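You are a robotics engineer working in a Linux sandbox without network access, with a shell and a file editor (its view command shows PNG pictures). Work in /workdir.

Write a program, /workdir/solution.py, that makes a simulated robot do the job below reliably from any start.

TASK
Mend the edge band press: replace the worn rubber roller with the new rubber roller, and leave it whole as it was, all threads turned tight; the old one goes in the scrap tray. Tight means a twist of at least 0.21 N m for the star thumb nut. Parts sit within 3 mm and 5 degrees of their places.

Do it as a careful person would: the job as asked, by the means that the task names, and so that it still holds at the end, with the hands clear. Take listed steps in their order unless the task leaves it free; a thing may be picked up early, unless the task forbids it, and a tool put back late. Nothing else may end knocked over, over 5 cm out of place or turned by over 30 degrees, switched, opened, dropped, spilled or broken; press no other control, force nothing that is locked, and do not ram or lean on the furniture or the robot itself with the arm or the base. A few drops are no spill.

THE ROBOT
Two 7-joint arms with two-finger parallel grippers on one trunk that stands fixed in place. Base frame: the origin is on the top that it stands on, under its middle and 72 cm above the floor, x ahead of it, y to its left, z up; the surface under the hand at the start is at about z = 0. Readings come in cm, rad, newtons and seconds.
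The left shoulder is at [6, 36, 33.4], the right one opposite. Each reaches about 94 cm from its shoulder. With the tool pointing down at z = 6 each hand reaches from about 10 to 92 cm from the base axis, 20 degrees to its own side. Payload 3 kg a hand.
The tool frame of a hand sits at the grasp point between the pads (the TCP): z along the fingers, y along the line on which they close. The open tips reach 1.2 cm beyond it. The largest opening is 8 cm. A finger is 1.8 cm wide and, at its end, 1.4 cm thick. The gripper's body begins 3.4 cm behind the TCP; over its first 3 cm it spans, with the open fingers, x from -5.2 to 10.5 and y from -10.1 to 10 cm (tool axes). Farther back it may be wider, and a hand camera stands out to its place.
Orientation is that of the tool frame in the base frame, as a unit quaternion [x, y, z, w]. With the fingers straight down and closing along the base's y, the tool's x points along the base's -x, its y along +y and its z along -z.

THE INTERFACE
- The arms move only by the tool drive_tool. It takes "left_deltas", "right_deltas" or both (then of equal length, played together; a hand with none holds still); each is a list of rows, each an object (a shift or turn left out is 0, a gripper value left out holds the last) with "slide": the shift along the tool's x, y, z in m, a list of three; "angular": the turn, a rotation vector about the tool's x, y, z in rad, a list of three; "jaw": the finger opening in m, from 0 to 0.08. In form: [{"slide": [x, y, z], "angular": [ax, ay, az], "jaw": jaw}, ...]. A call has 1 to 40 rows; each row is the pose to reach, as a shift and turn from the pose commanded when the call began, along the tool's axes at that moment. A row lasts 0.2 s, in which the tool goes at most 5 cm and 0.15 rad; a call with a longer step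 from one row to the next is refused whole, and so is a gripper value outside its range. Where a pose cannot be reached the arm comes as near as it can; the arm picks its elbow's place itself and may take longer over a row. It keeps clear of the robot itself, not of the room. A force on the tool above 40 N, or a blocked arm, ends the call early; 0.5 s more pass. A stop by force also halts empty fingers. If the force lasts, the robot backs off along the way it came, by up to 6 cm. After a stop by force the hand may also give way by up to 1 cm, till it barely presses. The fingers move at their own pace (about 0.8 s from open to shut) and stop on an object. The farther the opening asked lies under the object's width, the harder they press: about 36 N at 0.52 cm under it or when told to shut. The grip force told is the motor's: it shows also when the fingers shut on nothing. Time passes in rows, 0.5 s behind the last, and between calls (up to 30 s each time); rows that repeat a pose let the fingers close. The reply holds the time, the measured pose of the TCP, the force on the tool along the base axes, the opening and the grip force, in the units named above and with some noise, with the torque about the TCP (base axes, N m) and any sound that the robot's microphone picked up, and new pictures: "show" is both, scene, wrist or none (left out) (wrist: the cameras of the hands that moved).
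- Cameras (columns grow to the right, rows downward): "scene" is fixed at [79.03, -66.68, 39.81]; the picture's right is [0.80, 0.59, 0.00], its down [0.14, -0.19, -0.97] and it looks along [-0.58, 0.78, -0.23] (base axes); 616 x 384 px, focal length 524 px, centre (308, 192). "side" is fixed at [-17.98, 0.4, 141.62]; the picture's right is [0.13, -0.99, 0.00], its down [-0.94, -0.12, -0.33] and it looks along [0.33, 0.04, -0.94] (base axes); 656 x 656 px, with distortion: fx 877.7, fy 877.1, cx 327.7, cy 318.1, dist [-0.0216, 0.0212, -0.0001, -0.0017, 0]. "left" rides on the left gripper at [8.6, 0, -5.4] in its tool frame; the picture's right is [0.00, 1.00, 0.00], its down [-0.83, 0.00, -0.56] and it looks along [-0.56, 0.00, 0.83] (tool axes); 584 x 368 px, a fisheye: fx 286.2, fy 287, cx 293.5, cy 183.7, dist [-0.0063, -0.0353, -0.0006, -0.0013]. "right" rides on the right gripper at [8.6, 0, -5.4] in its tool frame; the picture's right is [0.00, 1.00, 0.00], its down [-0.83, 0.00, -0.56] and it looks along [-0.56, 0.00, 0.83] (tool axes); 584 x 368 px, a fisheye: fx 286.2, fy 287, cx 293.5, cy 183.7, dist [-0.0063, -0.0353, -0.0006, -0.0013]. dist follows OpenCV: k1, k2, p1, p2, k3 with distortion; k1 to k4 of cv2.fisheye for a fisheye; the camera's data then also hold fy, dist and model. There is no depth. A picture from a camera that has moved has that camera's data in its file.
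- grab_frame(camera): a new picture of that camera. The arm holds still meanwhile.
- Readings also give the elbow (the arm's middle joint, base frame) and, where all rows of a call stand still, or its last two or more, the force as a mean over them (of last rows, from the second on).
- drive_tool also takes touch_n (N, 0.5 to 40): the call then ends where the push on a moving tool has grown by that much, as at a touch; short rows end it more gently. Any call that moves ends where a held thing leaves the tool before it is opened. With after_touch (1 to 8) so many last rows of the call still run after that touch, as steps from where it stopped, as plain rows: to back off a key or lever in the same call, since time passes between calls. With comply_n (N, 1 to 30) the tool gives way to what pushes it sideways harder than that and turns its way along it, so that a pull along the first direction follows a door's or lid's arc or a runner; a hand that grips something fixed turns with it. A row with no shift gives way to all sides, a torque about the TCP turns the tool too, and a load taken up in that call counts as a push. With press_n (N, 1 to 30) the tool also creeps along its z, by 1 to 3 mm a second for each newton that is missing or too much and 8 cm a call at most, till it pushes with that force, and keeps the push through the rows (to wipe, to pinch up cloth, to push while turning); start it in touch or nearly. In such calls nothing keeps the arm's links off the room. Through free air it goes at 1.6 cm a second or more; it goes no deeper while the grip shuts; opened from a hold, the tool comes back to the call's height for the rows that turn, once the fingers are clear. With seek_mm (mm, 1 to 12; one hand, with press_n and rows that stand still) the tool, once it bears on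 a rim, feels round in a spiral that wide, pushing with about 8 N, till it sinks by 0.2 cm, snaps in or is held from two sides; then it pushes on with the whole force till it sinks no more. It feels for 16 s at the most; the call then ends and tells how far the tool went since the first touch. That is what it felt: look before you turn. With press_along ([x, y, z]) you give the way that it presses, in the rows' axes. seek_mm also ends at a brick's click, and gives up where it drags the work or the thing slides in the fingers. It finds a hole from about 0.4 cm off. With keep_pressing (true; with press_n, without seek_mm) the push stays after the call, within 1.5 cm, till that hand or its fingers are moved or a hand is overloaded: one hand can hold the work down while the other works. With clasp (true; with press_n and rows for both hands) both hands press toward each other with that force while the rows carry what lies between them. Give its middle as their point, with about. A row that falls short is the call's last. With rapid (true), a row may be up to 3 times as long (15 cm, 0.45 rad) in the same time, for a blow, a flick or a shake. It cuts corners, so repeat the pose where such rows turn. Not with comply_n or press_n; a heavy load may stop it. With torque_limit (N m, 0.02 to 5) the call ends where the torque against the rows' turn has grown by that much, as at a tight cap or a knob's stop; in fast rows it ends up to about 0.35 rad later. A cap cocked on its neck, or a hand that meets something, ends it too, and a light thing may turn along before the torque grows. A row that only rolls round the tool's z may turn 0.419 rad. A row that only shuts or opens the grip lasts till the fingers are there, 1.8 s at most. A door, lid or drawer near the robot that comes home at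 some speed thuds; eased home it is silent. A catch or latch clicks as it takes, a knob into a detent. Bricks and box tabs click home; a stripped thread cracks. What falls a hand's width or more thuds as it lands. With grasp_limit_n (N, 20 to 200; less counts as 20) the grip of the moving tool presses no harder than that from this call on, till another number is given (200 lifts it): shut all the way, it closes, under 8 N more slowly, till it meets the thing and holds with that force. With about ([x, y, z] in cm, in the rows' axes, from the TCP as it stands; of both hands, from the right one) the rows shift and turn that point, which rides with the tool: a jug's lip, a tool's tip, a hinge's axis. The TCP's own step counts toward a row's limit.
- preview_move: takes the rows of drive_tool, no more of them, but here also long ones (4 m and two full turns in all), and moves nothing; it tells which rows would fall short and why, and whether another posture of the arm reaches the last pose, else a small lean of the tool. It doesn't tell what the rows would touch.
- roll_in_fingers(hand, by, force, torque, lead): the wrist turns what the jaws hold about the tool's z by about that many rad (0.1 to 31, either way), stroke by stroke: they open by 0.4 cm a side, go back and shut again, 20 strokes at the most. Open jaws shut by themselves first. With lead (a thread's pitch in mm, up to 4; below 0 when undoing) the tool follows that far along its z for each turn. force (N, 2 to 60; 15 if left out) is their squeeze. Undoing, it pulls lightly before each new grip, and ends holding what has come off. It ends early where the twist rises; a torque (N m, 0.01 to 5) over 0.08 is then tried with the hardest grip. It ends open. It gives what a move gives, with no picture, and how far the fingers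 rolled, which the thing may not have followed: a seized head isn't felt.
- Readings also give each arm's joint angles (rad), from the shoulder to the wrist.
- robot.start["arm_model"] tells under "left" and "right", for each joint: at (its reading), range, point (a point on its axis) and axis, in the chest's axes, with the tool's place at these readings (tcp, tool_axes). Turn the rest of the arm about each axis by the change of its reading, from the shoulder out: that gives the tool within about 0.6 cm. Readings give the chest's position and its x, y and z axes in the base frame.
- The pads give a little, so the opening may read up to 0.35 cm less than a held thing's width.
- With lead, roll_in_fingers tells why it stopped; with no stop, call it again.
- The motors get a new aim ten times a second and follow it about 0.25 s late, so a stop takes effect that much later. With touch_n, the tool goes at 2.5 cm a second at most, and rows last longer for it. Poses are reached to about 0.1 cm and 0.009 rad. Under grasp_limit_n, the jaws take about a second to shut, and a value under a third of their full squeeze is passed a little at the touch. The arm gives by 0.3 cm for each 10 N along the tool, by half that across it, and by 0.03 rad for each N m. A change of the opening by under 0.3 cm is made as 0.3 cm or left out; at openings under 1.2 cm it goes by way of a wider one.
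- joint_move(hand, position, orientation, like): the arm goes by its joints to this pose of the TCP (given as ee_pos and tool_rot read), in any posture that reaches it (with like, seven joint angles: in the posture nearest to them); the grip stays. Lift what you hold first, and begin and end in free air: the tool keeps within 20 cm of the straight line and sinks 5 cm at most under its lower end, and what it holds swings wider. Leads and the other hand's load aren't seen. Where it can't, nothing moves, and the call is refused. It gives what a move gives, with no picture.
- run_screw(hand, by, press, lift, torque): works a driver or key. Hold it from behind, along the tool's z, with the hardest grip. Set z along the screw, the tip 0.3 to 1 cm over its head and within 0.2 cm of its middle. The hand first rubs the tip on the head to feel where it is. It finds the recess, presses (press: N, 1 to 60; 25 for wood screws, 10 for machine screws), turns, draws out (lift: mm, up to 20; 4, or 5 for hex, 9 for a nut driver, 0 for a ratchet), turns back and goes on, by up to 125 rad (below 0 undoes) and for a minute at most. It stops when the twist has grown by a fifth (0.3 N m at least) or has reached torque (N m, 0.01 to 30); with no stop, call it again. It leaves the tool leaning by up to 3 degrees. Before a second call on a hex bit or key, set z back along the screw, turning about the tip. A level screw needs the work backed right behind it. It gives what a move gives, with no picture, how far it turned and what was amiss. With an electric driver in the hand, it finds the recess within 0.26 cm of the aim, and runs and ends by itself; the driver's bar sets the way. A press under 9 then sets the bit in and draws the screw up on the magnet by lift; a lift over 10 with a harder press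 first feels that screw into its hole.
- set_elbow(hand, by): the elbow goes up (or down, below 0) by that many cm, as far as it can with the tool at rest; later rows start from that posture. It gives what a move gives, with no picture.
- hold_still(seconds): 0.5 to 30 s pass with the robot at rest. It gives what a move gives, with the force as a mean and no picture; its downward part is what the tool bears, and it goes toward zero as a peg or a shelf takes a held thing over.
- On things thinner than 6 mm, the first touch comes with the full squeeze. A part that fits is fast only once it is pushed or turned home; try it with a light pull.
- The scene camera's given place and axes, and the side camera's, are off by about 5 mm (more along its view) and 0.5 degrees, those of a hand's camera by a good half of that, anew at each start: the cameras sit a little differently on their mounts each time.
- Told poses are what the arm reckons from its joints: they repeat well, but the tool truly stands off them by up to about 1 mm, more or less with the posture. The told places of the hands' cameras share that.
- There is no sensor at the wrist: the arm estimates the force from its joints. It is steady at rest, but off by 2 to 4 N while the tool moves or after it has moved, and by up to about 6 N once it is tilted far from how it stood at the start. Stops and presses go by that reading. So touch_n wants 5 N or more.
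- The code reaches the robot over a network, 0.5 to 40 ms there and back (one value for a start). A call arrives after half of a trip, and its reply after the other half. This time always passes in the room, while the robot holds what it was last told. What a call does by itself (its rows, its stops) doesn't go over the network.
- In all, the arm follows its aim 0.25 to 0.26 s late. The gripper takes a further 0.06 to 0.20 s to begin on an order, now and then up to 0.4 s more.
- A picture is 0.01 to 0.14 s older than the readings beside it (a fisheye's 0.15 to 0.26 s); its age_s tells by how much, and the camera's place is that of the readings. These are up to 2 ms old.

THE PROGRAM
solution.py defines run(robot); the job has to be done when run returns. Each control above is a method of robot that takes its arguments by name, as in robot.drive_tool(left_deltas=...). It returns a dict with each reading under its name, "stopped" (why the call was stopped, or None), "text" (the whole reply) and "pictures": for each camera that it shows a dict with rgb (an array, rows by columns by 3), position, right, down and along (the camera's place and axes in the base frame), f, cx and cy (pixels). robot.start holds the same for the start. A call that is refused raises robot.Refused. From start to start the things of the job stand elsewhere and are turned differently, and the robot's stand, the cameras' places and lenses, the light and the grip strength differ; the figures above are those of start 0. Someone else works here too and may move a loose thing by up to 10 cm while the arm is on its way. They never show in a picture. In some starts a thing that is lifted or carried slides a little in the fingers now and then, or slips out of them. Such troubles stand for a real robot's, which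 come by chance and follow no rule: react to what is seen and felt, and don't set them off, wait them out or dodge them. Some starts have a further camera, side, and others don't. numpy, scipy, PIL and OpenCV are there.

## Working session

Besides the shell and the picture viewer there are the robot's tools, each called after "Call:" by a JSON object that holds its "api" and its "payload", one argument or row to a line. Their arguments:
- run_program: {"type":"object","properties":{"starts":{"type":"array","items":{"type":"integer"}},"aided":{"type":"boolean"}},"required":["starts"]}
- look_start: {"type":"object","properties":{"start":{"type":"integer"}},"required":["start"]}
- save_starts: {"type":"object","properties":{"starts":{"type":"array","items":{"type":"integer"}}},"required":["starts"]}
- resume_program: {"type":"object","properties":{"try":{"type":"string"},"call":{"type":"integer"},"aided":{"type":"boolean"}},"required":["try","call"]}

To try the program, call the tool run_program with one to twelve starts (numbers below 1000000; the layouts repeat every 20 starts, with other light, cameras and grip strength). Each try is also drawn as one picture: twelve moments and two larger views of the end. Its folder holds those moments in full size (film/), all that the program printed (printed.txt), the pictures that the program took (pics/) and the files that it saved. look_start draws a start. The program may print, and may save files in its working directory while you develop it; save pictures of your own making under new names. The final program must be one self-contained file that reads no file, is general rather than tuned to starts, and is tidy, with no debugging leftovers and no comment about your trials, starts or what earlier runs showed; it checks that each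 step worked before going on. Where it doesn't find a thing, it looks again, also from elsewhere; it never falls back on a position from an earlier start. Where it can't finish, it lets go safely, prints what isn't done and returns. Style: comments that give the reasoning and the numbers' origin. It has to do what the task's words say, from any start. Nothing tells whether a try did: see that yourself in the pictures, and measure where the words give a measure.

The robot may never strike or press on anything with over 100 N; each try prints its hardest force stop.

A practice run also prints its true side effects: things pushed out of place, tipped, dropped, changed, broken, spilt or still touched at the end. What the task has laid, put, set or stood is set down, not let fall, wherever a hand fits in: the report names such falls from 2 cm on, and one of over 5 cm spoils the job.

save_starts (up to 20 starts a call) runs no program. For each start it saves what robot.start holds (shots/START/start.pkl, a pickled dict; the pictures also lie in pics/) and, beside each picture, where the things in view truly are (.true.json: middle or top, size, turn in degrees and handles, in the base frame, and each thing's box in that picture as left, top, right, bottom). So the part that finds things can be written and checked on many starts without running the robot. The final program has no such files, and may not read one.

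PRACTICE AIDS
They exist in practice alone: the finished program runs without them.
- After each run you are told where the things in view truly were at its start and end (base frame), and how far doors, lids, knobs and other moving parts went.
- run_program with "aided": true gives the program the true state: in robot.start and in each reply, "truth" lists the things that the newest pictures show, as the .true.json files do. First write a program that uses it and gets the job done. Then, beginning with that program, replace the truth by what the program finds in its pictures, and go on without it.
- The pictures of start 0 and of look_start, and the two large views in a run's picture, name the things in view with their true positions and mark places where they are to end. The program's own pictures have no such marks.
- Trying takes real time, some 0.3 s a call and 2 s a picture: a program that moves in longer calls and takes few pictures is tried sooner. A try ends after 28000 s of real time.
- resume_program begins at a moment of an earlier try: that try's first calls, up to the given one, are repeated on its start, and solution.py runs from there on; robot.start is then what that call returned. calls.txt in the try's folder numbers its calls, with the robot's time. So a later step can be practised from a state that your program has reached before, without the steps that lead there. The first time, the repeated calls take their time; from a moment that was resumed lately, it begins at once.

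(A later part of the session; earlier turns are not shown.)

```bash
cd /workdir; ls; ls dev; wc -l src/*.py; cat src/a_geometry.py
```

```text
dev
pics
runs
shots
solution.py
src
start0
tools_truth.py
base0.py
base1.py
build.sh
col.py
drags.py
ed.py
exp_drop.py
exp_flip.py
exp_guard.py
exp_peg.py
exp_rock.py
exp_seek.py
fk.py
hook.py
hv.py
inh.py
lg.sh
mc.py
mont.py
pk.py
rex.py
rp.py
st.sh
st2.sh
t_cal.py
t_cal2.py
t_geo.py
tr.py
v0.py
  387 src/a_geometry.py
  263 src/b_vision.py
  306 src/c_arm.py
  370 src/d_workplace.py
  567 src/e_job.py
 1893 total
"""Replace the worn rubber roller of the edge band press.

The press is a stack on two studs and three pins: two star nuts, the finger
guard, two spacer sleeves, the yoke, the brass collar and the roller.  The
right hand takes the stack apart, lays the parts on the board, swaps the
roller and builds the stack up again.  The left hand serves the places that lie
too near the right shoulder.  All places come from the hand cameras.

Lengths are in cm and angles in degrees, in the robot's base frame, unless a
comment says otherwise.  The sizes of the press and its board were measured in
the hand cameras' pictures, those of the hand likewise and by touch.
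"""
import copy
import functools
import itertools

import cv2
import numpy as np
from scipy.ndimage import map_coordinates
from scipy.optimize import least_squares
from scipy.spatial import ConvexHull
from scipy.spatial.transform import Rotation

UP = np.array([0.0, 0.0, 1.0])
BOARD = 1.8       # top of the wooden board
BASE = 3.8        # top of the press's green base
STUD = 9.8        # the studs stand this far to either side of the middle pin
FINGERTIP = 1.24  # the fingertips reach this far beyond the TCP
SLIDE = 1.2       # a held part may slide this far down in the fingers, unnoticed
# At the board the hand can tilt from -30 (the camera nearly touches) to 50 (its other side does).
TILTS = (0, -10, 10, -20, 20, -30, 30, 40, 50)


class Stuck(Exception):
    """A step cannot be finished; the text says which and why."""


class Mishap(Exception):
    """Something went otherwise than planned; the step can be tried again."""


class Slip(Mishap):
    """A part has left the fingers; last_seen is the part as it was held."""

    def __init__(self, arm, last_seen):
        super().__init__(f'the {last_seen.name} slipped out of the fingers')
        self.arm, self.last_seen = arm, last_seen


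# ---------------------------------------------------------------- geometry

def turn(axis, angle):
    return Rotation.from_euler(axis, angle, degrees=True).as_matrix()


def spin(vector):
    """The rotation matrix of a rotation vector in rad."""
    return Rotation.from_rotvec(vector).as_matrix()


def spin_between(start, end):
    """The rotation vector (rad, in the axes of start) from start to end."""
    return Rotation.from_matrix(start.T @ end).as_rotvec()


def down(yaw, tilt=0.0):
    """Fingers down, the camera looking towards yaw; tilt > 0 raises the camera."""
    return turn('z', yaw) @ np.diag([-1.0, 1.0, -1.0]) @ turn('y', tilt)


def heading(rot):
    """The yaw of a frame, read from its y axis, which a tilt leaves alone."""
    return np.degrees(np.arctan2(-rot[0, 1], rot[1, 1]))


def bearing(vector):
    """The yaw towards which a vector points."""
    return np.degrees(np.arctan2(vector[1], vector[0]))


def wrap(angle):
    return (angle + 180) % 360 - 180


def length(vector):
    return float(np.linalg.norm(vector))


def along_ring(corners, spacing):
    """Points at about this spacing round a closed polygon, none on a corner."""
    points = []
    for a, b in zip(corners, np.roll(corners, -1, axis=0)):
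        count = max(1, round(length(b - a) / spacing))
        points.append(a + np.outer((np.arange(count) + 0.5) / count, b - a))
    return np.vstack(points)


def circle(radius, x=0.0, y=0.0, z=0.0):
    angles = np.arange(24) * np.pi / 12
    return np.c_[x + radius * np.cos(angles), y + radius * np.sin(angles), np.full(24, z)]


def swept(points, shift):
    """The points at every cm or so of a shift."""
    return np.vstack([points + step for step in np.linspace(0 * shift, shift, int(length(shift)) + 2)])


class Solid:
    """A box (size x, y, z) or a cylinder about its z (size diameter, height)."""

    def __init__(self, size, pos=(0, 0, 0), rot=np.eye(3), colours=()):
        self.round = len(size) == 2
        self.half = np.array([size[0], *size] if self.round else size, float) / 2
        self.pos, self.rot, self.colours = np.array(pos, float), rot, colours

    def at(self, pos, rot=None):
        other = copy.copy(self)
        other.pos, other.rot = np.array(pos, float), self.rot if rot is None else rot
        return other

    def shown(self):
        """The piece of it that has its colours."""
        return self

    def pieces(self):
        """The convex pieces that make it up."""
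        return [self]

    def world(self, points):
        return self.pos + np.asarray(points) @ self.rot.T

    def local(self, points):
        return (np.asarray(points) - self.pos) @ self.rot

    def corners(self):
        if self.round:
            radius, _, z = self.half
            return self.world(np.vstack([circle(radius, z=z), circle(radius, z=-z)]))
        return self.world(self.half * list(itertools.product((-1, 1), repeat=3)))

    def cloud(self):
        """Points through the solid, closer together than a stud with its margin is wide."""
        axes = [np.linspace(-h, h, int(2 * h / 0.9) + 2) for h in self.half]
        points = np.stack(np.meshgrid(*axes), -1).reshape(-1, 3)
        if self.round:
            points = points[np.hypot(*points[:, :2].T) <= self.half[0]]
        return np.vstack([self.world(points), self.corners()])

    def outline(self, eye):
        """Points on the silhouette, counter-clockwise as seen from an eye above."""
        corners = self.corners()
        rays = corners - eye
        hull = ConvexHull(rays[:, :2] / np.maximum(-rays[:, 2:], 0.1))
        return along_ring(corners[hull.vertices], 0.4)

    def top(self, x, y):
        """The height of the upper face over these places, 0 beside the solid."""
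        faces = ConvexHull(self.corners()).equations
        rise = np.where(np.abs(faces[:, 2]) < 1e-6, 1e-6, faces[:, 2])
        z = -(faces[:, 3] + x[..., None] * faces[:, 0] + y[..., None] * faces[:, 1]) / rise
        upper, lower = z[..., rise > 0].min(-1), z[..., rise < 0].max(-1)
        return np.where(upper >= lower, upper, 0)


class Part(Solid):
    """A loose thing.  Its x is the width that the fingers span, its z points up.

    seat is its middle in the frame of the press, and spot the place in that frame near
    which it is laid by.  grip is the height of the TCP over its underside, and marks are
    dark shapes on its top (stripes or holes).  ledges are the heights over its seat at
    which a long part meets the tip or the shoulder of a peg.
    """
    EITHER_WAY_UP = True
    HIDDEN_BY = ()  # its own colours that may cover the piece which is looked for

    def __init__(self, name, size, colours, seat=None, spot=None, grip=None, marks=(), ledges=()):
        super().__init__(size, colours=colours)
        self.name, self.seat, self.spot, self.grip, self.marks = name, seat, spot, grip, marks
        self.width, self.ledges = size[0], ledges
        # seated: on its studs or pin.  level: upright on a flat surface.  askew: in any
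        # other pose, or known only roughly.  unknown: in the hand, or yet to be found.
        self.state = 'unknown'
        self.seen_from = None    # the yaw of the look that last measured it
        self.overturned = False  # the guard with its stripes down; its pose is kept upright

    def put(self, pose, state):
        self.pos, self.rot, self.state = pose.pos, pose.rot, state

    def lean(self):
        return np.degrees(np.arccos(np.clip(self.rot[2, 2], -1, 1)))

    def flipped(self):
        """The other way up, with the same silhouette."""
        other = self.at(self.pos, self.rot @ turn('y', 180))
        return other.at(self.pos + self.shown().pos - other.shown().pos)

    def belied(self, views):
        """Whether the views show that it is the other way up."""
        return False

    def rests(self, yaw):
        """The ways it may lie on a flat surface: its turn and the height of its middle."""
        ways = [(turn('z', yaw), self.half[2])]
        if self.round:
            ways += [(turn('z', a) @ turn('y', 90), self.half[0]) for a in (0, 45, 90, 135)]
        return ways

    def rightings(self, axis):
        """The tilts at which to let go of a round part with this axis in the tool frame.

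        Returns (cost, tilt), the best first.  A cylinder as high as it is wide falls back onto
        a face from up to 45 degrees; 30 is safe.  On its side it needs one more go.
        """
        options = []
        for tilt in TILTS:
            lean = np.degrees(np.arccos(np.clip(down(0, tilt)[2] @ axis, -1, 1)))
            for rest, cost in ((0, 0), (90, 10), (180, 4 if self.EITHER_WAY_UP else 20)):
                if abs(lean - rest) < 31:
                    options.append((cost + abs(lean - rest) / 15 + abs(tilt) / 100, tilt))
        return sorted(options)

    def settled(self, terrain):
        """The part as it comes to rest when it is let go like this."""
        axis = self.rot[:, 2]
        if not self.round:
            rot = turn('z', heading(self.rot))
        elif abs(axis[2]) > 0.7:
            rot = np.eye(3) if axis[2] > 0 or self.EITHER_WAY_UP else turn('y', 180)
        else:
            rot = turn('z', bearing(axis)) @ turn('y', 90)
        height = self.half[2] if abs(rot[2, 2]) > 0.5 else self.half[0]
        return self.at(np.r_[self.pos[:2], terrain.height(self.pos) + height], rot)

    def span(self, rot):
        """What the fingers span with the hand turned so: its width, or else end to end."""
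        return 2 * self.half[2] if abs(self.rot[:, 2] @ rot[:, 1]) > 0.7 else self.width

    def holds(self):
        """Poses of the hand that grip the part: (cost, position, turn, room to go higher)."""
        top_grip = self.world([0, 0, self.grip - self.half[2]])
        # The pads must cover 0.38 of its side at the least.
        room = 2 * self.half[2] + FINGERTIP - 0.38 - self.grip
        if not self.round:
            return [(abs(off), top_grip + off * self.rot[:, 1], self.rot @ down(yaw), room)
                    for yaw in (90, -90) for off in (0, -2.5, 2.5)]
        if self.lean() < 12:
            # Beside something high there may be room only for a hand that leans away.
            tilts = (0,) if self.state == 'seated' else (0, -20, 20, -30, 30, 40)
            return [(abs(tilt) / 5, top_grip, down(yaw, tilt), room)
                    for yaw in range(0, 360, 10) for tilt in tilts]
        # It lies or leans: close across its axis, tilted so that it can be stood up.  If it
        # lies against something, its ends may be all that is free.  The fingertips must pass
        # the widest place of a round side by 0.3; a side that stands upright needs less.
        axis = self.rot[:, 2]
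        if self.lean() > 168:
            turns, room = range(0, 360, 20), 1.1
        else:
            turns, room = (0, 180, 90, 270) if abs(axis[2]) < 0.25 else (0, 180), 0.95
        rots = [down(bearing(axis) + more, tilt) for more in turns for tilt in TILTS]
        costs = [self.rightings(axis @ rot)[0][0] + 2 * abs(axis @ rot[:, 1]) for rot in rots]
        return [(cost, self.shown().pos, rot, room) for cost, rot in zip(costs, rots)]


class Nut(Part):
    EITHER_WAY_UP = False
    HIDDEN_BY = ('black',)
    STROKES = 9
    strokes = STROKES  # of the wrist that it takes to get it off

    def shown(self):
        """Only the star is red; the hub under it is black.  The lobes' hull is 3.1 across."""
        return Solid((3.1, 1.1), self.world([0, 0, 0.5]), self.rot, self.colours)

    def belied(self, views):
        """The black hub tells; unless it shows clearly, it is underneath."""
        def hub_seen(nut):
            hub = Solid((1.8, 1.0), nut.world([0, 0, -0.55]), nut.rot, self.HIDDEN_BY)
            return max(view.shows(hub) for view in views)
        return hub_seen(self.flipped()) > hub_seen(self) + 0.2 * self.rot[2, 2]

    def rests(self, yaw):
        sides = [(turn('z', yaw) @ turn('y', 90), 1.5) for yaw in range(0, 360, 45)]
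        return [(np.eye(3), self.half[2]), (turn('y', 180), self.half[2]), *sides]


class Tray(Part):
    def pieces(self):
        x, y, z = 2 * self.half
        walls = [((0.6, y, z), (side * (x - 0.6) / 2, 0, 0)) for side in (-1, 1)]
        walls += [((x, 0.6, z), (0, side * (y - 0.6) / 2, 0)) for side in (-1, 1)]
        floor = ((x, y, 0.4), (0, 0, 0.2 - z / 2))
        return [Solid(size, self.world(pos), self.rot) for size, pos in (*walls, floor)]

    def contains(self, part):
        return bool(np.all(np.abs(self.local(part.pos)) < self.half + (-1, -1, 0.2)))

    def rests(self, yaw):
        """It is nearly square, so its blob does not tell which way it is turned."""
        return [(turn('z', yaw + more), self.half[2]) for more in (0, 45, 90, 135)]


def guard_stripes():
    """The guard's six slanted stripes, counter-clockwise."""
    corners = np.array([(-1, -1), (1, -1), (1, 1), (-1, 1)]) * (2.0, 0.483)
    return [np.array([(x, y + (k - 2.5) * 2.25 - 0.3125 * x, 0.25) for x, y in corners])
            for k in range(6)]


def press_fixtures():
    """What stays on the board, in the frame of the press: x ahead, y along the yoke."""
    bright, shaded = ('steel',), ('steel', 'black')
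    solids = [Solid((35, 86, BOARD), (9, 0, BOARD / 2)),
              Solid((11, 25, BASE), (-0.5, 0, BASE / 2)),
              Solid((3.2, 24.4, 0.1), (-4.2, 0, BASE), colours=('steel', 'red')),  # FEED plate
              Solid((0.8, 6.7), (0, 0, 7.15), colours=bright),                     # middle pin
              Solid((1.0, 2.0), (-3, -19.5, 2.8), colours=('brown',)),             # peg
              Solid((1.5, 12, 2.0), (13, 27, 2.8), colours=('brown',)),            # row of pegs
              Solid((15, 14, 1.2), (1, 28, 2.4), colours=('brown',)),              # two battens
              Solid((33, 90, 0.4), (36.5, 0, 13.1), turn('y', -54))]               # leaflets
    for side in (-1, 1):
        solids += [Solid((4.4, 5.6), (0, 5 * side, 6.6), colours=shaded),          # steel roller
                   Solid((0.8, 1.1), (0, 5 * side, 9.95), colours=bright),         # its pin
                   Solid((1.6, 5.6), (0, STUD * side, 6.6), colours=shaded),       # post
                   Solid((0.8, 4.4), (0, STUD * side, 11.6), colours=bright)]      # stud
    return solids


# The robot's own fixed parts: the camera pole with its clamp, and the feet of both arms.
TALL, CEILING = 100, 60  # too high to be passed over, and the highest that a path may go
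ROBOT = [Solid((6, TALL), (0, 0, TALL / 2)), Solid((15, 13), (0, 0, 6.5), colours=('steel', 'black')),
         *(Solid((10, TALL), (6, y, TALL / 2)) for y in (-36, 36)),
         *(Solid((17, 14), (6, y, 7), colours=('steel', 'black')) for y in (-36, 36))]

# The hand without its fingers, in the tool frame: palm, side box, camera with stalk, wrist.
# It is taken 0.25 lower than it is, for safety.
CAMERA = np.array([8.6, 0, -5.4])
HAND = (0, 0, 0.25) + np.vstack([solid.cloud() for solid in (
    Solid((4.2, 20.2, 7.6), (0, 0, -7.2)), Solid((3.2, 3.6, 6), (-3.6, 0, -7.4)),
    Solid((2.6, 3.0, 2.6), (9.2, 0, -6.5), turn('y', -34)),
    Solid((6, 2, 1), (5, 0, -8.2), turn('y', -20)), Solid((10, 10), (0, 0, -16)))])


@functools.cache
def hand_cloud(opening):
    """The hand with its fingers, which are 1.4 thick at the end and spread above."""
    fingers = [Solid(size, (0, side * (opening / 2 + out), z)).cloud() for side in (-1, 1)
               for size, out, z in (((1.8, 1.4, 1.8), 0.7, FINGERTIP - 0.9),
                                    ((2.0, 2.4, 2.8), 1.5, -2.0))]
    return np.vstack([HAND, *fingers])


class Terrain:
    """The height of the highest thing over each place, with all things widened by a margin.

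    The hand always comes from above, so this tells how low it may go anywhere.
    """
    CELL = 0.2
    ORIGIN = np.array([-10.0, -80.0])
    SHAPE = (450, 850)

    def __init__(self, solids):
        self.heights = {0: np.zeros(self.SHAPE, np.float32)}
        for solid in solids:
            corners = solid.corners()
            (i0, i1), (j0, j1) = self.cells(np.array([corners.min(0), corners.max(0)]))
            i, j = np.mgrid[i0:i1 + 1, j0:j1 + 1]
            top = solid.top(self.ORIGIN[0] + i * self.CELL, self.ORIGIN[1] + j * self.CELL)
            self.heights[0][i, j] = np.maximum(self.heights[0][i, j], top)

    def cells(self, points):
        index = np.rint((points[..., :2] - self.ORIGIN) / self.CELL).astype(int)
        index = np.clip(index, 0, np.array(self.SHAPE) - 1)
        return index[..., 0], index[..., 1]

    def height(self, points, margin=0):
        """A margin below 0 makes the things narrower."""
        if margin not in self.heights:
            size = 2 * round(abs(margin) / self.CELL) + 1
            disc = cv2.getStructuringElement(cv2.MORPH_ELLIPSE, (size, size))
            self.heights[margin] = (cv2.dilate if margin > 0 else cv2.erode)(self.heights[0], disc)
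        return self.heights[margin][self.cells(points)]

    def clearance(self, points, margin=0):
        """How far the points could sink together before one touches."""
        return float((points[:, 2] - self.height(points, margin)).min())
```

```bash
cd /workdir; cat src/b_vision.py
```

```text
# ------------------------------------------------------------------ vision

# Colours as log(R/G), log(B/G) and log(G), each less the wood's, so that the light and
# the camera's colour cast drop out.  Brightness counts little, since shadows change it.
COLOURS = {'wood': [(0, 0, 0), (0.04, -0.04, -0.7)],
           'red': [(0.6, 0.22, -0.4), (1.0, 0.15, -0.9)],
           'orange': [(0.66, -0.55, -0.5)],
           'yellow': [(0.1, -1.25, 0), (0.16, -0.8, -0.6), (-0.1, -0.4, 0.6), (-0.24, 0, 0.7)],
           'green': [(-0.75, 0.05, -0.6), (-0.5, 0, -0.8)],
           'blue': [(-0.5, 0.7, -0.6)],
           'brown': [(0.3, 0.05, -1.3)],
           'steel': [(-0.14, 0.24, -0.1), (-0.2, 0.32, 0.6)],
           'black': [(-0.1, 0.22, -1.2), (-0.1, 0.22, -2.0), (0.04, -0.02, -1.8)]}
COLOUR_WEIGHTS = np.array([1, 1, 0.3], np.float32)
FINGER_ROW = 248  # the fingers show below this row of a hand camera's picture


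class View:
    """A picture of a hand camera, with the correction of that camera's mount."""

    def __init__(self, picture, mount):
        self.picture = picture
        self.rgb = picture['rgb'].astype(np.float32)
        logs = np.log(cv2.GaussianBlur(self.rgb, (0, 0), 0.7) + 4)
        red, green, blue = cv2.split(logs)
        self.tint = cv2.merge([red - green, blue - green, green])
        self.wood = None  # the wood's tint in this picture
        self.yaw = None   # of the hand
        self.correct(mount)

    def correct(self, mount):
        """mount: the camera's shift (cm) and turn (rad) in its own axes."""
        told = np.array([self.picture[axis] for axis in ('right', 'down', 'along')])
        self.eye = self.picture['position'] + mount[:3] @ told
        self.axes = spin(mount[3:]) @ told

    def bend(self, angle):
        """The fisheye's image radius, in focal lengths, at an angle off its axis."""
        return angle * np.polyval([*self.picture['dist'][::-1], 1], angle ** 2)

    def project(self, points):
        seen = (np.asarray(points) - self.eye) @ self.axes.T
        radius = np.linalg.norm(seen[..., :2], axis=-1, keepdims=True) + 1e-9
        flat = seen[..., :2] / radius * self.bend(np.arctan2(radius, seen[..., 2:]))
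        lens = self.picture
        return flat * (lens['f'], lens['fy']) + (lens['cx'], lens['cy'])

    def rays(self, pixels):
        lens = self.picture
        flat = (np.asarray(pixels) - (lens['cx'], lens['cy'])) / (lens['f'], lens['fy'])
        radius = np.linalg.norm(flat, axis=-1, keepdims=True) + 1e-9
        angles = np.linspace(0, 1.4, 200)
        angle = np.interp(radius, self.bend(angles), angles)
        return np.concatenate([flat / radius * np.sin(angle), np.cos(angle)], -1) @ self.axes

    def on_plane(self, pixels, z):
        rays = self.rays(pixels)
        return self.eye + rays * (self.eye[2] - z) / np.maximum(-rays[..., 2:], 1e-3)

    def inside(self, pixels):
        """Which pixels lie above the fingers and within the fisheye's circle."""
        off_axis = np.hypot(pixels[..., 0] - self.picture['cx'], pixels[..., 1] - self.picture['cy'])
        return (pixels[..., 1] > 2) & (pixels[..., 1] < FINGER_ROW) & (off_axis < 280)

    def pixels(self):
        return np.dstack(np.mgrid[:self.rgb.shape[0], :self.rgb.shape[1]][::-1])

    def coloured(self, colours):
        """The mask of the pixels that are nearer to these colours than to any other."""
        nearest = {True: np.inf, False: np.inf}
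        for name, shades in COLOURS.items():
            for shade in shades:
                away = (((self.tint - np.float32(self.wood + shade)) * COLOUR_WEIGHTS) ** 2).sum(-1)
                nearest[name in colours] = np.minimum(nearest[name in colours], away)
        return nearest[True] < nearest[False]

    def cover(self, rings):
        """The mask of the pixels within these closed rings of points."""
        mask = np.zeros(self.rgb.shape[:2], np.uint8)
        for ring in rings:
            cv2.fillPoly(mask, [np.rint(self.project(ring) * 16).astype(np.int32)], 1, shift=4)
        return mask > 0

    def shows(self, solid):
        """The share of a solid's silhouette that has the solid's colours."""
        drawn = self.cover([solid.shown().outline(self.eye)]) & self.inside(self.pixels())
        return self.coloured(solid.colours)[drawn].mean() if drawn.any() else 0.0

    def edges(self, ring, reach):
        """Find a colour step within reach (pixels) across a ring, at each of its points.

        Returns where the steps lie, the ring's outward normals, and the colours on the
        inner and outer side.  A step lies where the two colours are mixed half and half.
        """
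        pixels = self.project(ring)
        tangents = np.roll(pixels, -1, 0) - np.roll(pixels, 1, 0)
        normals = tangents[:, ::-1] * (-1, 1) / np.linalg.norm(tangents, axis=1, keepdims=True)
        offsets = np.linspace(-reach, reach, 21)
        profile = sample(self.rgb, pixels[:, None] + normals[:, None] * offsets[:, None])
        inner, outer = profile[:, :3].mean(1), profile[:, -3:].mean(1)
        step = (inner - outer)[:, None]
        share = ((profile - outer[:, None]) * step).sum(-1) / ((step ** 2).sum(-1) + 1e-6)
        shift = (np.clip(share, 0, 1).sum(1) - 10.5) * reach / 10
        return pixels + normals * shift[:, None], normals, inner, outer


def sample(image, pixels):
    where = [pixels[..., 1], pixels[..., 0]]
    return np.stack([map_coordinates(plane, where, float, order=1, mode='nearest')
                     for plane in cv2.split(image)], -1)


class Blob:
    """A patch of a part's colours in a view.  Pixels in blind tell nothing about the part."""

    def __init__(self, view, patch, blind):
        self.view, self.blind = view, blind
        # The hull closes bores, stripes and the notches of the star.
        hull = cv2.convexHull(cv2.findNonZero(patch.astype(np.uint8)))
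        self.mask = cv2.fillConvexPoly(np.zeros(blind.shape, np.uint8), hull, 1)
        self.points = np.argwhere(self.mask)[:, ::-1]
        self.middle = self.points.mean(0)

    def rim_distance(self):
        """Each pixel's distance from the rim of the patch, below 0 within it."""
        outside, within = (cv2.distanceTransform(m, cv2.DIST_L2, cv2.DIST_MASK_PRECISE)
                           for m in (1 - self.mask, self.mask))
        return np.where(self.mask, 0.5 - within, outside - 0.5)

    def dark_share(self):
        """The share of the patch that is about half as bright as most of it, or darker."""
        light = self.view.tint[(self.mask > 0) & ~self.blind, 2]
        return (light < np.median(light) - 0.6).mean()

    def overlap(self, part):
        """Intersection over union of the patch and the part's silhouette."""
        drawn, seen = self.view.cover([part.shown().outline(self.view.eye)]), self.mask > 0
        either = ((drawn | seen) & ~self.blind).sum()
        return (drawn & seen & ~self.blind).sum() / max(either, 0.3 * drawn.sum(), 1)


def nudged(part, change):
    """The part shifted and turned by (x, y, turn about z[, z, turn about x, about y])."""
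    x, y, yaw, z, roll, pitch = np.r_[change, np.zeros(6 - len(change))]
    return part.at(part.pos + (x, y, z), spin([roll, pitch, yaw]) @ part.rot)


def fit_outline(part, blobs, freedoms):
    """Move the part till its silhouette lies on the rims of the blobs."""
    distances = [blob.rim_distance() for blob in blobs]
    for _ in range(4):
        rings = []
        for blob in blobs:
            ring = part.shown().outline(blob.view.eye)
            near_blind = cv2.dilate(blob.blind.astype(np.uint8), np.ones((5, 5)))
            rings.append(part.local(ring[sample(near_blind, blob.view.project(ring))[:, 0] == 0]))

        def misses(change):
            moved = nudged(part, change[1:])
            rims = [sample(distance, blob.view.project(moved.world(ring)))[:, 0] - change[0]
                    for blob, ring, distance in zip(blobs, rings, distances)]
            # change[0] swells the silhouette, as blur does; what is not seen stays as it is.
            return np.concatenate([*rims, 2 * change[:1], 0.5 * change[1:]])

        part = nudged(part, solve(misses, 1 + freedoms)[1:])
    return part


def solve(misses, unknowns):
    """Least squares from zero on, in which misses of over a pixel or so count less."""
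    return least_squares(misses, np.zeros(unknowns), loss='soft_l1', f_scale=0.7, x_scale='jac',
                         max_nfev=25).x


def mark_edges(part, view, reach):
    """The edges of the part's dark marks: points in its own frame, their pixels and normals."""
    found = []
    for mark in part.marks:
        ring = along_ring(mark, 0.3)
        pixels, normals, inner, outer = view.edges(part.world(ring), reach)
        good = view.inside(pixels) & (inner.sum(1) < 0.75 * outer.sum(1))
        found.append((ring[good], pixels[good], normals[good]))
    return [np.vstack(items) for items in zip(*found)]


def edge_misses(part, view, edges):
    points, pixels, normals = edges
    return ((view.project(part.world(points)) - pixels) * normals).sum(1)


def fit_marks(part, view, freedoms=3):
    """Refine the place of a level part by its marks, to a fraction of a pixel."""
    cores = np.vstack([0.9 * along_ring(mark, 0.3) + 0.1 * mark.mean(0) for mark in part.marks])
    steps = np.arange(-1.0, 1.01, 0.1)
    shifts = np.array([(x, y, 0) for x in steps for y in steps])
    light = sample(view.tint[..., 2], view.project(part.world(cores) + shifts[:, None]))
    part = part.at(part.pos + shifts[light.mean((1, 2)).argmin()])
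    scale = view.picture['f'] / length(part.pos - view.eye)  # pixels to the cm
    for reach in (0.35, 0.25, 0.15, 0.15):
        edges = mark_edges(part, view, max(3, reach * scale))
        part = nudged(part, solve(
            lambda change: np.r_[edge_misses(nudged(part, change), view, edges), change], freedoms))
    return part


def calibrate(guard, views):
    """Fit the camera's mount and the guard's place to its stripes, seen from several places.

    The told mount is off by some 3 mm, and the yoke has only 0.7 mm of play.  An error of
    the mount moves with the hand and the guard does not, which tells them apart.
    Returns the mount, the guard, and the median miss in pixels.
    """
    # Each view first finds the stripes by itself, wherever the wrong mount puts them.
    edges = [mark_edges(fit_marks(guard, view, 6), view, 3) for view in views]

    def misses(change):
        for view in views:
            view.correct(change[:6])
        moved = nudged(guard, change[6:])
        return np.concatenate([*(edge_misses(moved, *pair) for pair in zip(views, edges)), change])

    best = solve(misses, 9)
    return best[:6], nudged(guard, best[6:]), float(np.median(np.abs(misses(best))))


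def plate_colours(press, view, blur):
    """The colours on and round the FEED plate, which shows whatever is taken off the press."""
    x, y = np.meshgrid(np.arange(-7, -2.5, 0.15), np.arange(-13.5, 13.6, 0.15))
    grid = np.c_[x.ravel(), y.ravel(), np.full(x.size, BASE)]
    hues = cv2.GaussianBlur(view.tint[..., :2], (0, 0), blur)
    return lambda change: 10 * sample(hues, view.project(nudged(press, change).world(grid))).ravel()


def follow_press(press, view, first_press, first_view):
    """Where the press stands now, given a view of it from where it stood at first."""
    for blur in (5, 1):
        first = plate_colours(first_press, first_view, blur)([])
        now = plate_colours(press, view, blur)
        press = nudged(press, solve(lambda change: now(change) - first, 3))
    return press


def crossing(blobs):
    """Where the sight lines to two blobs pass each other, and how far apart they are there."""
    eyes = [blob.view.eye for blob in blobs]
    rays = [blob.view.rays(blob.middle) for blob in blobs]
    ranges = np.linalg.lstsq(np.c_[rays[0], -rays[1]], eyes[1] - eyes[0], rcond=None)[0]
    a, b = (eye + ray * far for eye, ray, far in zip(eyes, rays, ranges))
    return (a + b) / 2, length(a - b)


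def rough_pose(part, blob, z):
    """The part put level on a blob, its middle at height z and its longer side along the blob's."""
    points = blob.view.on_plane(blob.points[::3], z)
    if part.round:
        return part.at(points.mean(0), np.eye(3))
    x, y = np.linalg.eigh(np.cov(points[:, :2].T))[1][:, -1]
    # Of the two ways round take the one nearer to how it lay before.
    before = heading(part.rot)
    yaw = before + wrap(2 * (np.degrees(np.arctan2(-x, y)) - before)) / 2
    return part.at(points.mean(0), turn('z', yaw))
```

```bash
cd /workdir; cat src/c_arm.py
```

```text
# -------------------------------------------------------------------- arms

class Arm:
    """One arm: its readings, its moves, and the part that it holds."""
    REACH = (30, 77)     # from the shoulder, with the fingers down near the board
    WRIST = (-3.2, 1.5)  # rad; nearer to the last joint's stops the elbow swings aside
    TOUCH = 9            # N; the force reading wanders by up to 6 N on the move

    def __init__(self, robot, side):
        self.robot, self.side, self.reading = robot, side, robot.start
        self.sign = 1 if side == 'right' else -1  # the left arm is the right one's mirror image
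        self.shoulder = np.array([6.0, -36.0 * self.sign])
        self.facing = np.array([42, -18.0 * self.sign, 36])  # where it waits for a hand-over
        self.parked = False
        self.mount, self.wood = np.zeros(6), None
        self.opening = 8.0
        self.part = None  # the part that it holds, or held last
        self.load = None  # a copy of the held part, placed in the tool frame

    def read(self, name):
        return self.reading[f'{self.side}_{name}']

    @property
    def pos(self):
        return np.array(self.read('ee_pos'), float)

    @property
    def rot(self):
        return Rotation.from_quat(self.read('tool_rot')).as_matrix()

    @property
    def wrist(self):
        return self.read('joint angles')[6]

    @property
    def droop(self):
        """How much lower than reckoned the held part may hang, if it was taken askew."""
        return 1.5 if self.load.state == 'askew' else 0.0

    def carried(self, pos=None, rot=None):
        """The held part as it is now, or as it would be with the hand at this pose."""
        pos, rot = self.pos if pos is None else pos, self.rot if rot is None else rot
        return self.load.at(pos + rot @ self.load.pos, rot @ self.load.rot)

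    # -- what the arm can do

    def bearing(self, pos):
        return bearing(pos[:2] - self.shoulder)

    def wrist_at(self, pos, rot):
        """The last joint's angle (rad) at a pose: it makes up the bearing less the yaw."""
        middle = np.degrees(np.mean(self.WRIST))
        return np.radians(middle + wrap(self.sign * (self.bearing(pos) - heading(rot)) - middle))

    def yaw_at(self, pos, wrist):
        return self.bearing(pos) - self.sign * np.degrees(wrist)

    def near(self, pos):
        return self.REACH[0] <= length(pos[:2] - self.shoulder) <= self.REACH[1]

    def reaches(self, pos, rot):
        return self.near(pos) and self.WRIST[0] < self.wrist_at(pos, rot) < self.WRIST[1] + 0.1

    def swing(self, pos, rot):
        """The change of yaw to a pose, the way round that the last joint allows."""
        # An elbow that has swung aside may have taken the hand beyond the usual range.
        now = self.wrist + np.radians(wrap(np.degrees(self.wrist_at(self.pos, self.rot) - self.wrist)))
        return self.yaw_at(pos, self.wrist_at(pos, rot)) - self.yaw_at(self.pos, now)

    def can_follow(self, poses):
        rows = self.rows(self.thinned(poses, 6, 0.4))
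        rows = rows[::-(len(rows) // 40 + 1)][::-1]  # 40 at the most, with the last among them
        return 'short' not in self.robot.preview_move(**{f'{self.side}_deltas': rows})['text']

    # -- moves

    def call(self, control, **arguments):
        """Give an order.  Returns why it was stopped, or an empty text."""
        try:
            self.reading = getattr(self.robot, control)(**arguments)
        except self.robot.Refused as reason:
            raise Mishap(f'the {self.side} arm refused an order ({reason})') from reason
        return self.reading['stopped'] or ''

    def drive(self, rows, **options):
        stop = self.call('drive_tool', **{f'{self.side}_deltas': rows}, **options)
        if self.load and ('left the tool' in stop or not self.grips()):
            part, self.load = self.carried(), None
            raise Slip(self, part)
        return stop

    def grips(self):
        """Empty fingers close to the opening asked; a part keeps them 0.45 or more above it."""
        return self.read('finger_gap') > self.opening + 0.25

    def thinned(self, poses, step, angle):
        """Poses along a path from here, no farther apart than step (cm) and angle (rad)."""
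        path = [(self.pos, self.rot), *poses]
        turns = [spin_between(a[1], b[1]) for a, b in zip(path, path[1:])]
        efforts = [max(length(b[0] - a[0]) / step, length(t) / angle, 1e-6)
                   for a, b, t in zip(path, path[1:], turns)]
        ends = np.cumsum(efforts)
        result = []
        for at in np.linspace(0, ends[-1], int(ends[-1]) + 2)[1:]:
            k = min(np.searchsorted(ends, at), len(ends) - 1)
            share = 1 - (ends[k] - at) / efforts[k]
            (start, rot), (end, _) = path[k], path[k + 1]
            result.append((start + share * (end - start), rot @ spin(share * turns[k])))
        return result

    def rows(self, poses):
        """Rows count from the measured pose, so each call also makes up the last one's miss."""
        rows, last = [], np.zeros(3)
        for pos, rot in poses:
            vector = spin_between(self.rot, rot)
            # Beyond half a turn, go on the same way round.
            beyond = vector * (1 - 2 * np.pi / max(length(vector), 1e-9))
            last = min(vector, beyond, key=lambda option: length(option - last))
            rows.append({'slide': ((pos - self.pos) @ self.rot / 100).tolist(),
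                         'angular': last.tolist()})
        return rows

    def follow(self, poses, step):
        """Go along a path through free air; a row lasts 0.2 s and may turn 0.15 rad."""
        poses = self.thinned(poses, step, 0.13)
        poses.append(poses[-1])
        for first in range(0, len(poses), 40):
            if self.drive(self.rows(poses[first:first + 40])):
                raise Mishap(f'the {self.side} hand was stopped on its way')
        pos, rot = poses[-1]
        if length(pos - self.pos) > 0.8 or length(spin_between(self.rot, rot)) > 0.08:
            raise Mishap(f'the {self.side} hand fell short of its aim')

    def feel(self, pos, rot=None, step=0.3, force=TOUCH):
        """Go straight to a pose, slowly; True if a touch ended the move."""
        poses = self.thinned([(pos, self.rot if rot is None else rot)], step, 0.05)
        return any(self.drive(self.rows(poses[first:first + 40]), touch_n=force)
                   for first in range(0, len(poses), 40))

    def feel_to(self, z, expected=None, step=0.3, force=TOUCH):
        """Go straight up or down to height z; True if something is in the way.

        The force reading now and then feigns a touch, so one that comes unexpected
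        counts only if the hand stops at the same height again.
        """
        aim, rot, last = np.r_[self.pos[:2], z], self.rot, np.inf
        while self.feel(aim, rot, step, force):
            height = self.pos[2]
            if abs(height - last) < 0.15 or (expected is not None and abs(height - expected) < 0.2):
                return True
            last, step = height, min(step, 0.2)
        return False

    def land(self, z):
        """Sink till something bears, which should be at height z; the last of it at half speed."""
        return self.feel_to(z + 0.35) or self.feel_to(z - 0.45, z, 0.15)

    def rock_down(self, pos, rot):
        """Sink 3 mm from a pose while sweeping 2 mm to all sides of it.

        That brings each hole of a long part over its peg before the part tilts much:
        with one end caught it turns in the fingers under 2 N, which is too little to feel.
        """
        corners = [(0, 0), (0, 1), (0, -1), (0.6, -1), (0.6, 1), (-0.6, 1), (-0.6, -1),
                   (0, -1), (0, 1), (0, -0.6), (0, 0)]
        depths = np.linspace(0, 0.3, len(corners))
        path = [(pos + rot @ (0.2 * x, 0.2 * y, depth), rot) for (x, y), depth in zip(corners, depths)]
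        self.drive(self.rows(self.thinned(path, 0.08, 0.05)[:40]))

    def seek(self):
        """Let the arm's own spiral search find the peg that the held part rests on."""
        self.drive([{}] * 2, press_n=self.TOUCH, seek_mm=4)

    def set_jaws(self, opening):
        self.opening = min(opening, 8.0)
        self.drive([{'jaw': self.opening / 100}] * 2)

    def let_go(self, opening):
        self.load = None
        self.set_jaws(opening)

    def take_posture(self, pos, rot, joints=None):
        """Go to a pose by the joints; unless told otherwise, with the elbow straight up."""
        if joints is None:
            joints = list(self.read('joint angles'))
            joints[::2] = self.sign * np.radians(self.bearing(pos)), 0, 0, self.wrist_at(pos, rot)
        self.call('joint_move', hand=self.side, position=pos.tolist(),
                  orientation=Rotation.from_matrix(rot).as_quat().tolist(), like=list(joints))

    def unwind(self):
        """Turning nuts swings the elbow aside bit by bit, and a tilt may flip the wrist."""
        joints = self.read('joint angles')
        aside = joints[0] - self.sign * np.radians(self.bearing(self.pos))
        if abs(aside) > 0.35 or abs(joints[4]) > 1:
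            self.take_posture(self.pos, self.rot)

    def high_pose(self, yaw):
        return np.r_[self.shoulder, 54] + 50 * turn('z', yaw)[:, 0], down(yaw)

    def park(self, terrain):
        """Make room for the other arm, straight ahead: there are shelves to the right.

        The shoulder is wide along its second axis, so the joints (worked out from the
        arm's model) turn its narrow side to the board.
        """
        if not self.parked:
            # Straight up, unless the other arm's shoulder is over it.
            above, rot = np.r_[self.pos[:2], max(self.pos[2], 38)], down(heading(self.rot))
            if not any(self.travel(pos, rot, terrain) for pos in (above, np.array([36.0, 0, 38]))):
                self.take_posture(above, rot)
            self.unwind()
            self.travel(*self.high_pose(0), terrain)
            self.take_posture(*self.high_pose(0), (0.7, -0.21, -0.61, 1.72, -0.12, 1.59, 0.1))
            self.parked = True

    def unpark(self):
        if self.parked:
            self.take_posture(*self.high_pose(45 * self.sign))
            self.parked = False

    def face_other(self, terrain):
        """Hold the hand level, pointing at the other arm, high enough to clear the press.

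        On the way there by rows the elbow would sink to the bench, so the last of it goes by
        the joints, which are worked out from the arm's model.
        """
        if not self.parked and not self.travel(self.facing, down(90 * self.sign), terrain):
            raise Mishap(f'the {self.side} hand finds no way to the other')
        self.take_posture(self.facing, down(90 * self.sign, -90), (0, -0.3, 0, 2.7, 1.6, 1.6, -2.4))
        self.parked = False

    def face_down(self):
        if self.rot[2, 2] > -0.5:
            self.follow([(np.r_[self.pos[0], self.facing[1], self.pos[2]], self.rot)], 2.0)
            self.take_posture(self.facing, down(90 * self.sign))

    def look(self):
        # The picture is up to 0.26 s older than the pose told with it.
        self.call('hold_still', seconds=0.5)
        picture = self.robot.grab_frame(camera=self.side)['pictures'][self.side]
        return View(picture, self.mount)

    def route(self, pos, rot, terrain, via):
        """A path to a pose, or to the lowest free place over it.

        Seen from above it is straight, or leads through via, where the hand then turns.
        A load goes no higher than it must, so that it comes to no harm should it slip out.
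        """
        cloud = hand_cloud(self.load.width if self.load else self.opening)
        margin, gap = (1.2, SLIDE + 0.7 + self.droop) if self.load else (1.8, 1.5)
        if self.load:
            cloud = np.vstack([cloud, self.load.cloud()])
        swing = self.swing(pos, rot)
        lean = spin_between(self.rot, turn('z', -swing) @ rot)
        # Each corner is a place and the share of the turn that is done there.
        corners = [np.r_[self.pos, 0], np.r_[pos, 1]]
        if via is not None:
            corners[1:1] = np.r_[via, 0], np.r_[via, 1]
        steps = (0.8, 0.8, 0.8, 1 / max(abs(swing) / 5, length(lean) / 0.08, 1))
        points = np.vstack([np.linspace(a, b, int(length((b - a) / steps)) + 2)
                            for a, b in zip(corners, corners[1:])])
        places = points[:, :3]
        rots = [turn('z', swing * share) @ self.rot @ spin(lean * share) for share in points[:, 3]]
        need = np.array([place[2] + gap - terrain.clearance(place + cloud @ turned.T, margin)
                         for place, turned in zip(places, rots)])
        end = np.r_[pos[:2], max(pos[2], need[-1])]
        need = np.max([need, np.r_[need[1:], need[-1]], np.r_[need[0], need[:-1]]], axis=0)
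        kept = [0, -1] if self.load else slice(None)
        need[kept] = np.maximum(need, places[:, 2])[kept]
        # Rise once and sink once, rather than dip between two things.
        places[:, 2] = np.minimum(np.maximum.accumulate(need), np.maximum.accumulate(need[::-1])[::-1])
        return [*zip(places, rots), (end, rot)]

    def travel(self, pos, rot, terrain):
        """Go to a pose, or as near over it as is free.  False if the arm finds no way."""
        clear_of_robot = np.array([36, np.clip(pos[1], -12, 12), max(pos[2], self.pos[2])])
        for via in (None, self.pos, pos, clear_of_robot):
            path = self.route(pos, rot, terrain, via)
            if max(place[2] for place, _ in path) < CEILING and self.can_follow([*path, (pos, rot)]):
                self.follow(path, 1.5 if self.load else 3.0)
                return True
        return False

    def stroke(self, angle, regrip=None, **options):
        """Turn a nut by angle (rad, clockwise).

        regrip is (opening, advance): first loosen the fingers so far, follow the nut along
        its thread by so much, and turn back to the far end of the wrist's range.
        """
        def roll(start, end, advance):
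            count = int(abs(end - start) / 0.41) + 1  # a pure roll may be 0.419 rad a row
            return [{'angular': [0, 0, start + (end - start) * k / count],
                     'slide': [0, 0, advance / 100]} for k in range(1, count + 1)]

        rows, back, advance = [], 0.0, 0.0
        if regrip:
            loose, advance = regrip
            back = self.sign * (self.stroke_start(angle) - self.wrist)
            rows = [{'jaw': loose / 100}, *roll(0, 0, advance), *roll(0, back, advance)]
            rows += [rows[-1], dict(rows[-1], jaw=self.opening / 100)]
        return self.drive(rows + roll(back, back + angle, advance), **options)

    def stroke_start(self, angle):
        return self.WRIST[0] if angle * self.sign > 0 else self.WRIST[1]
```

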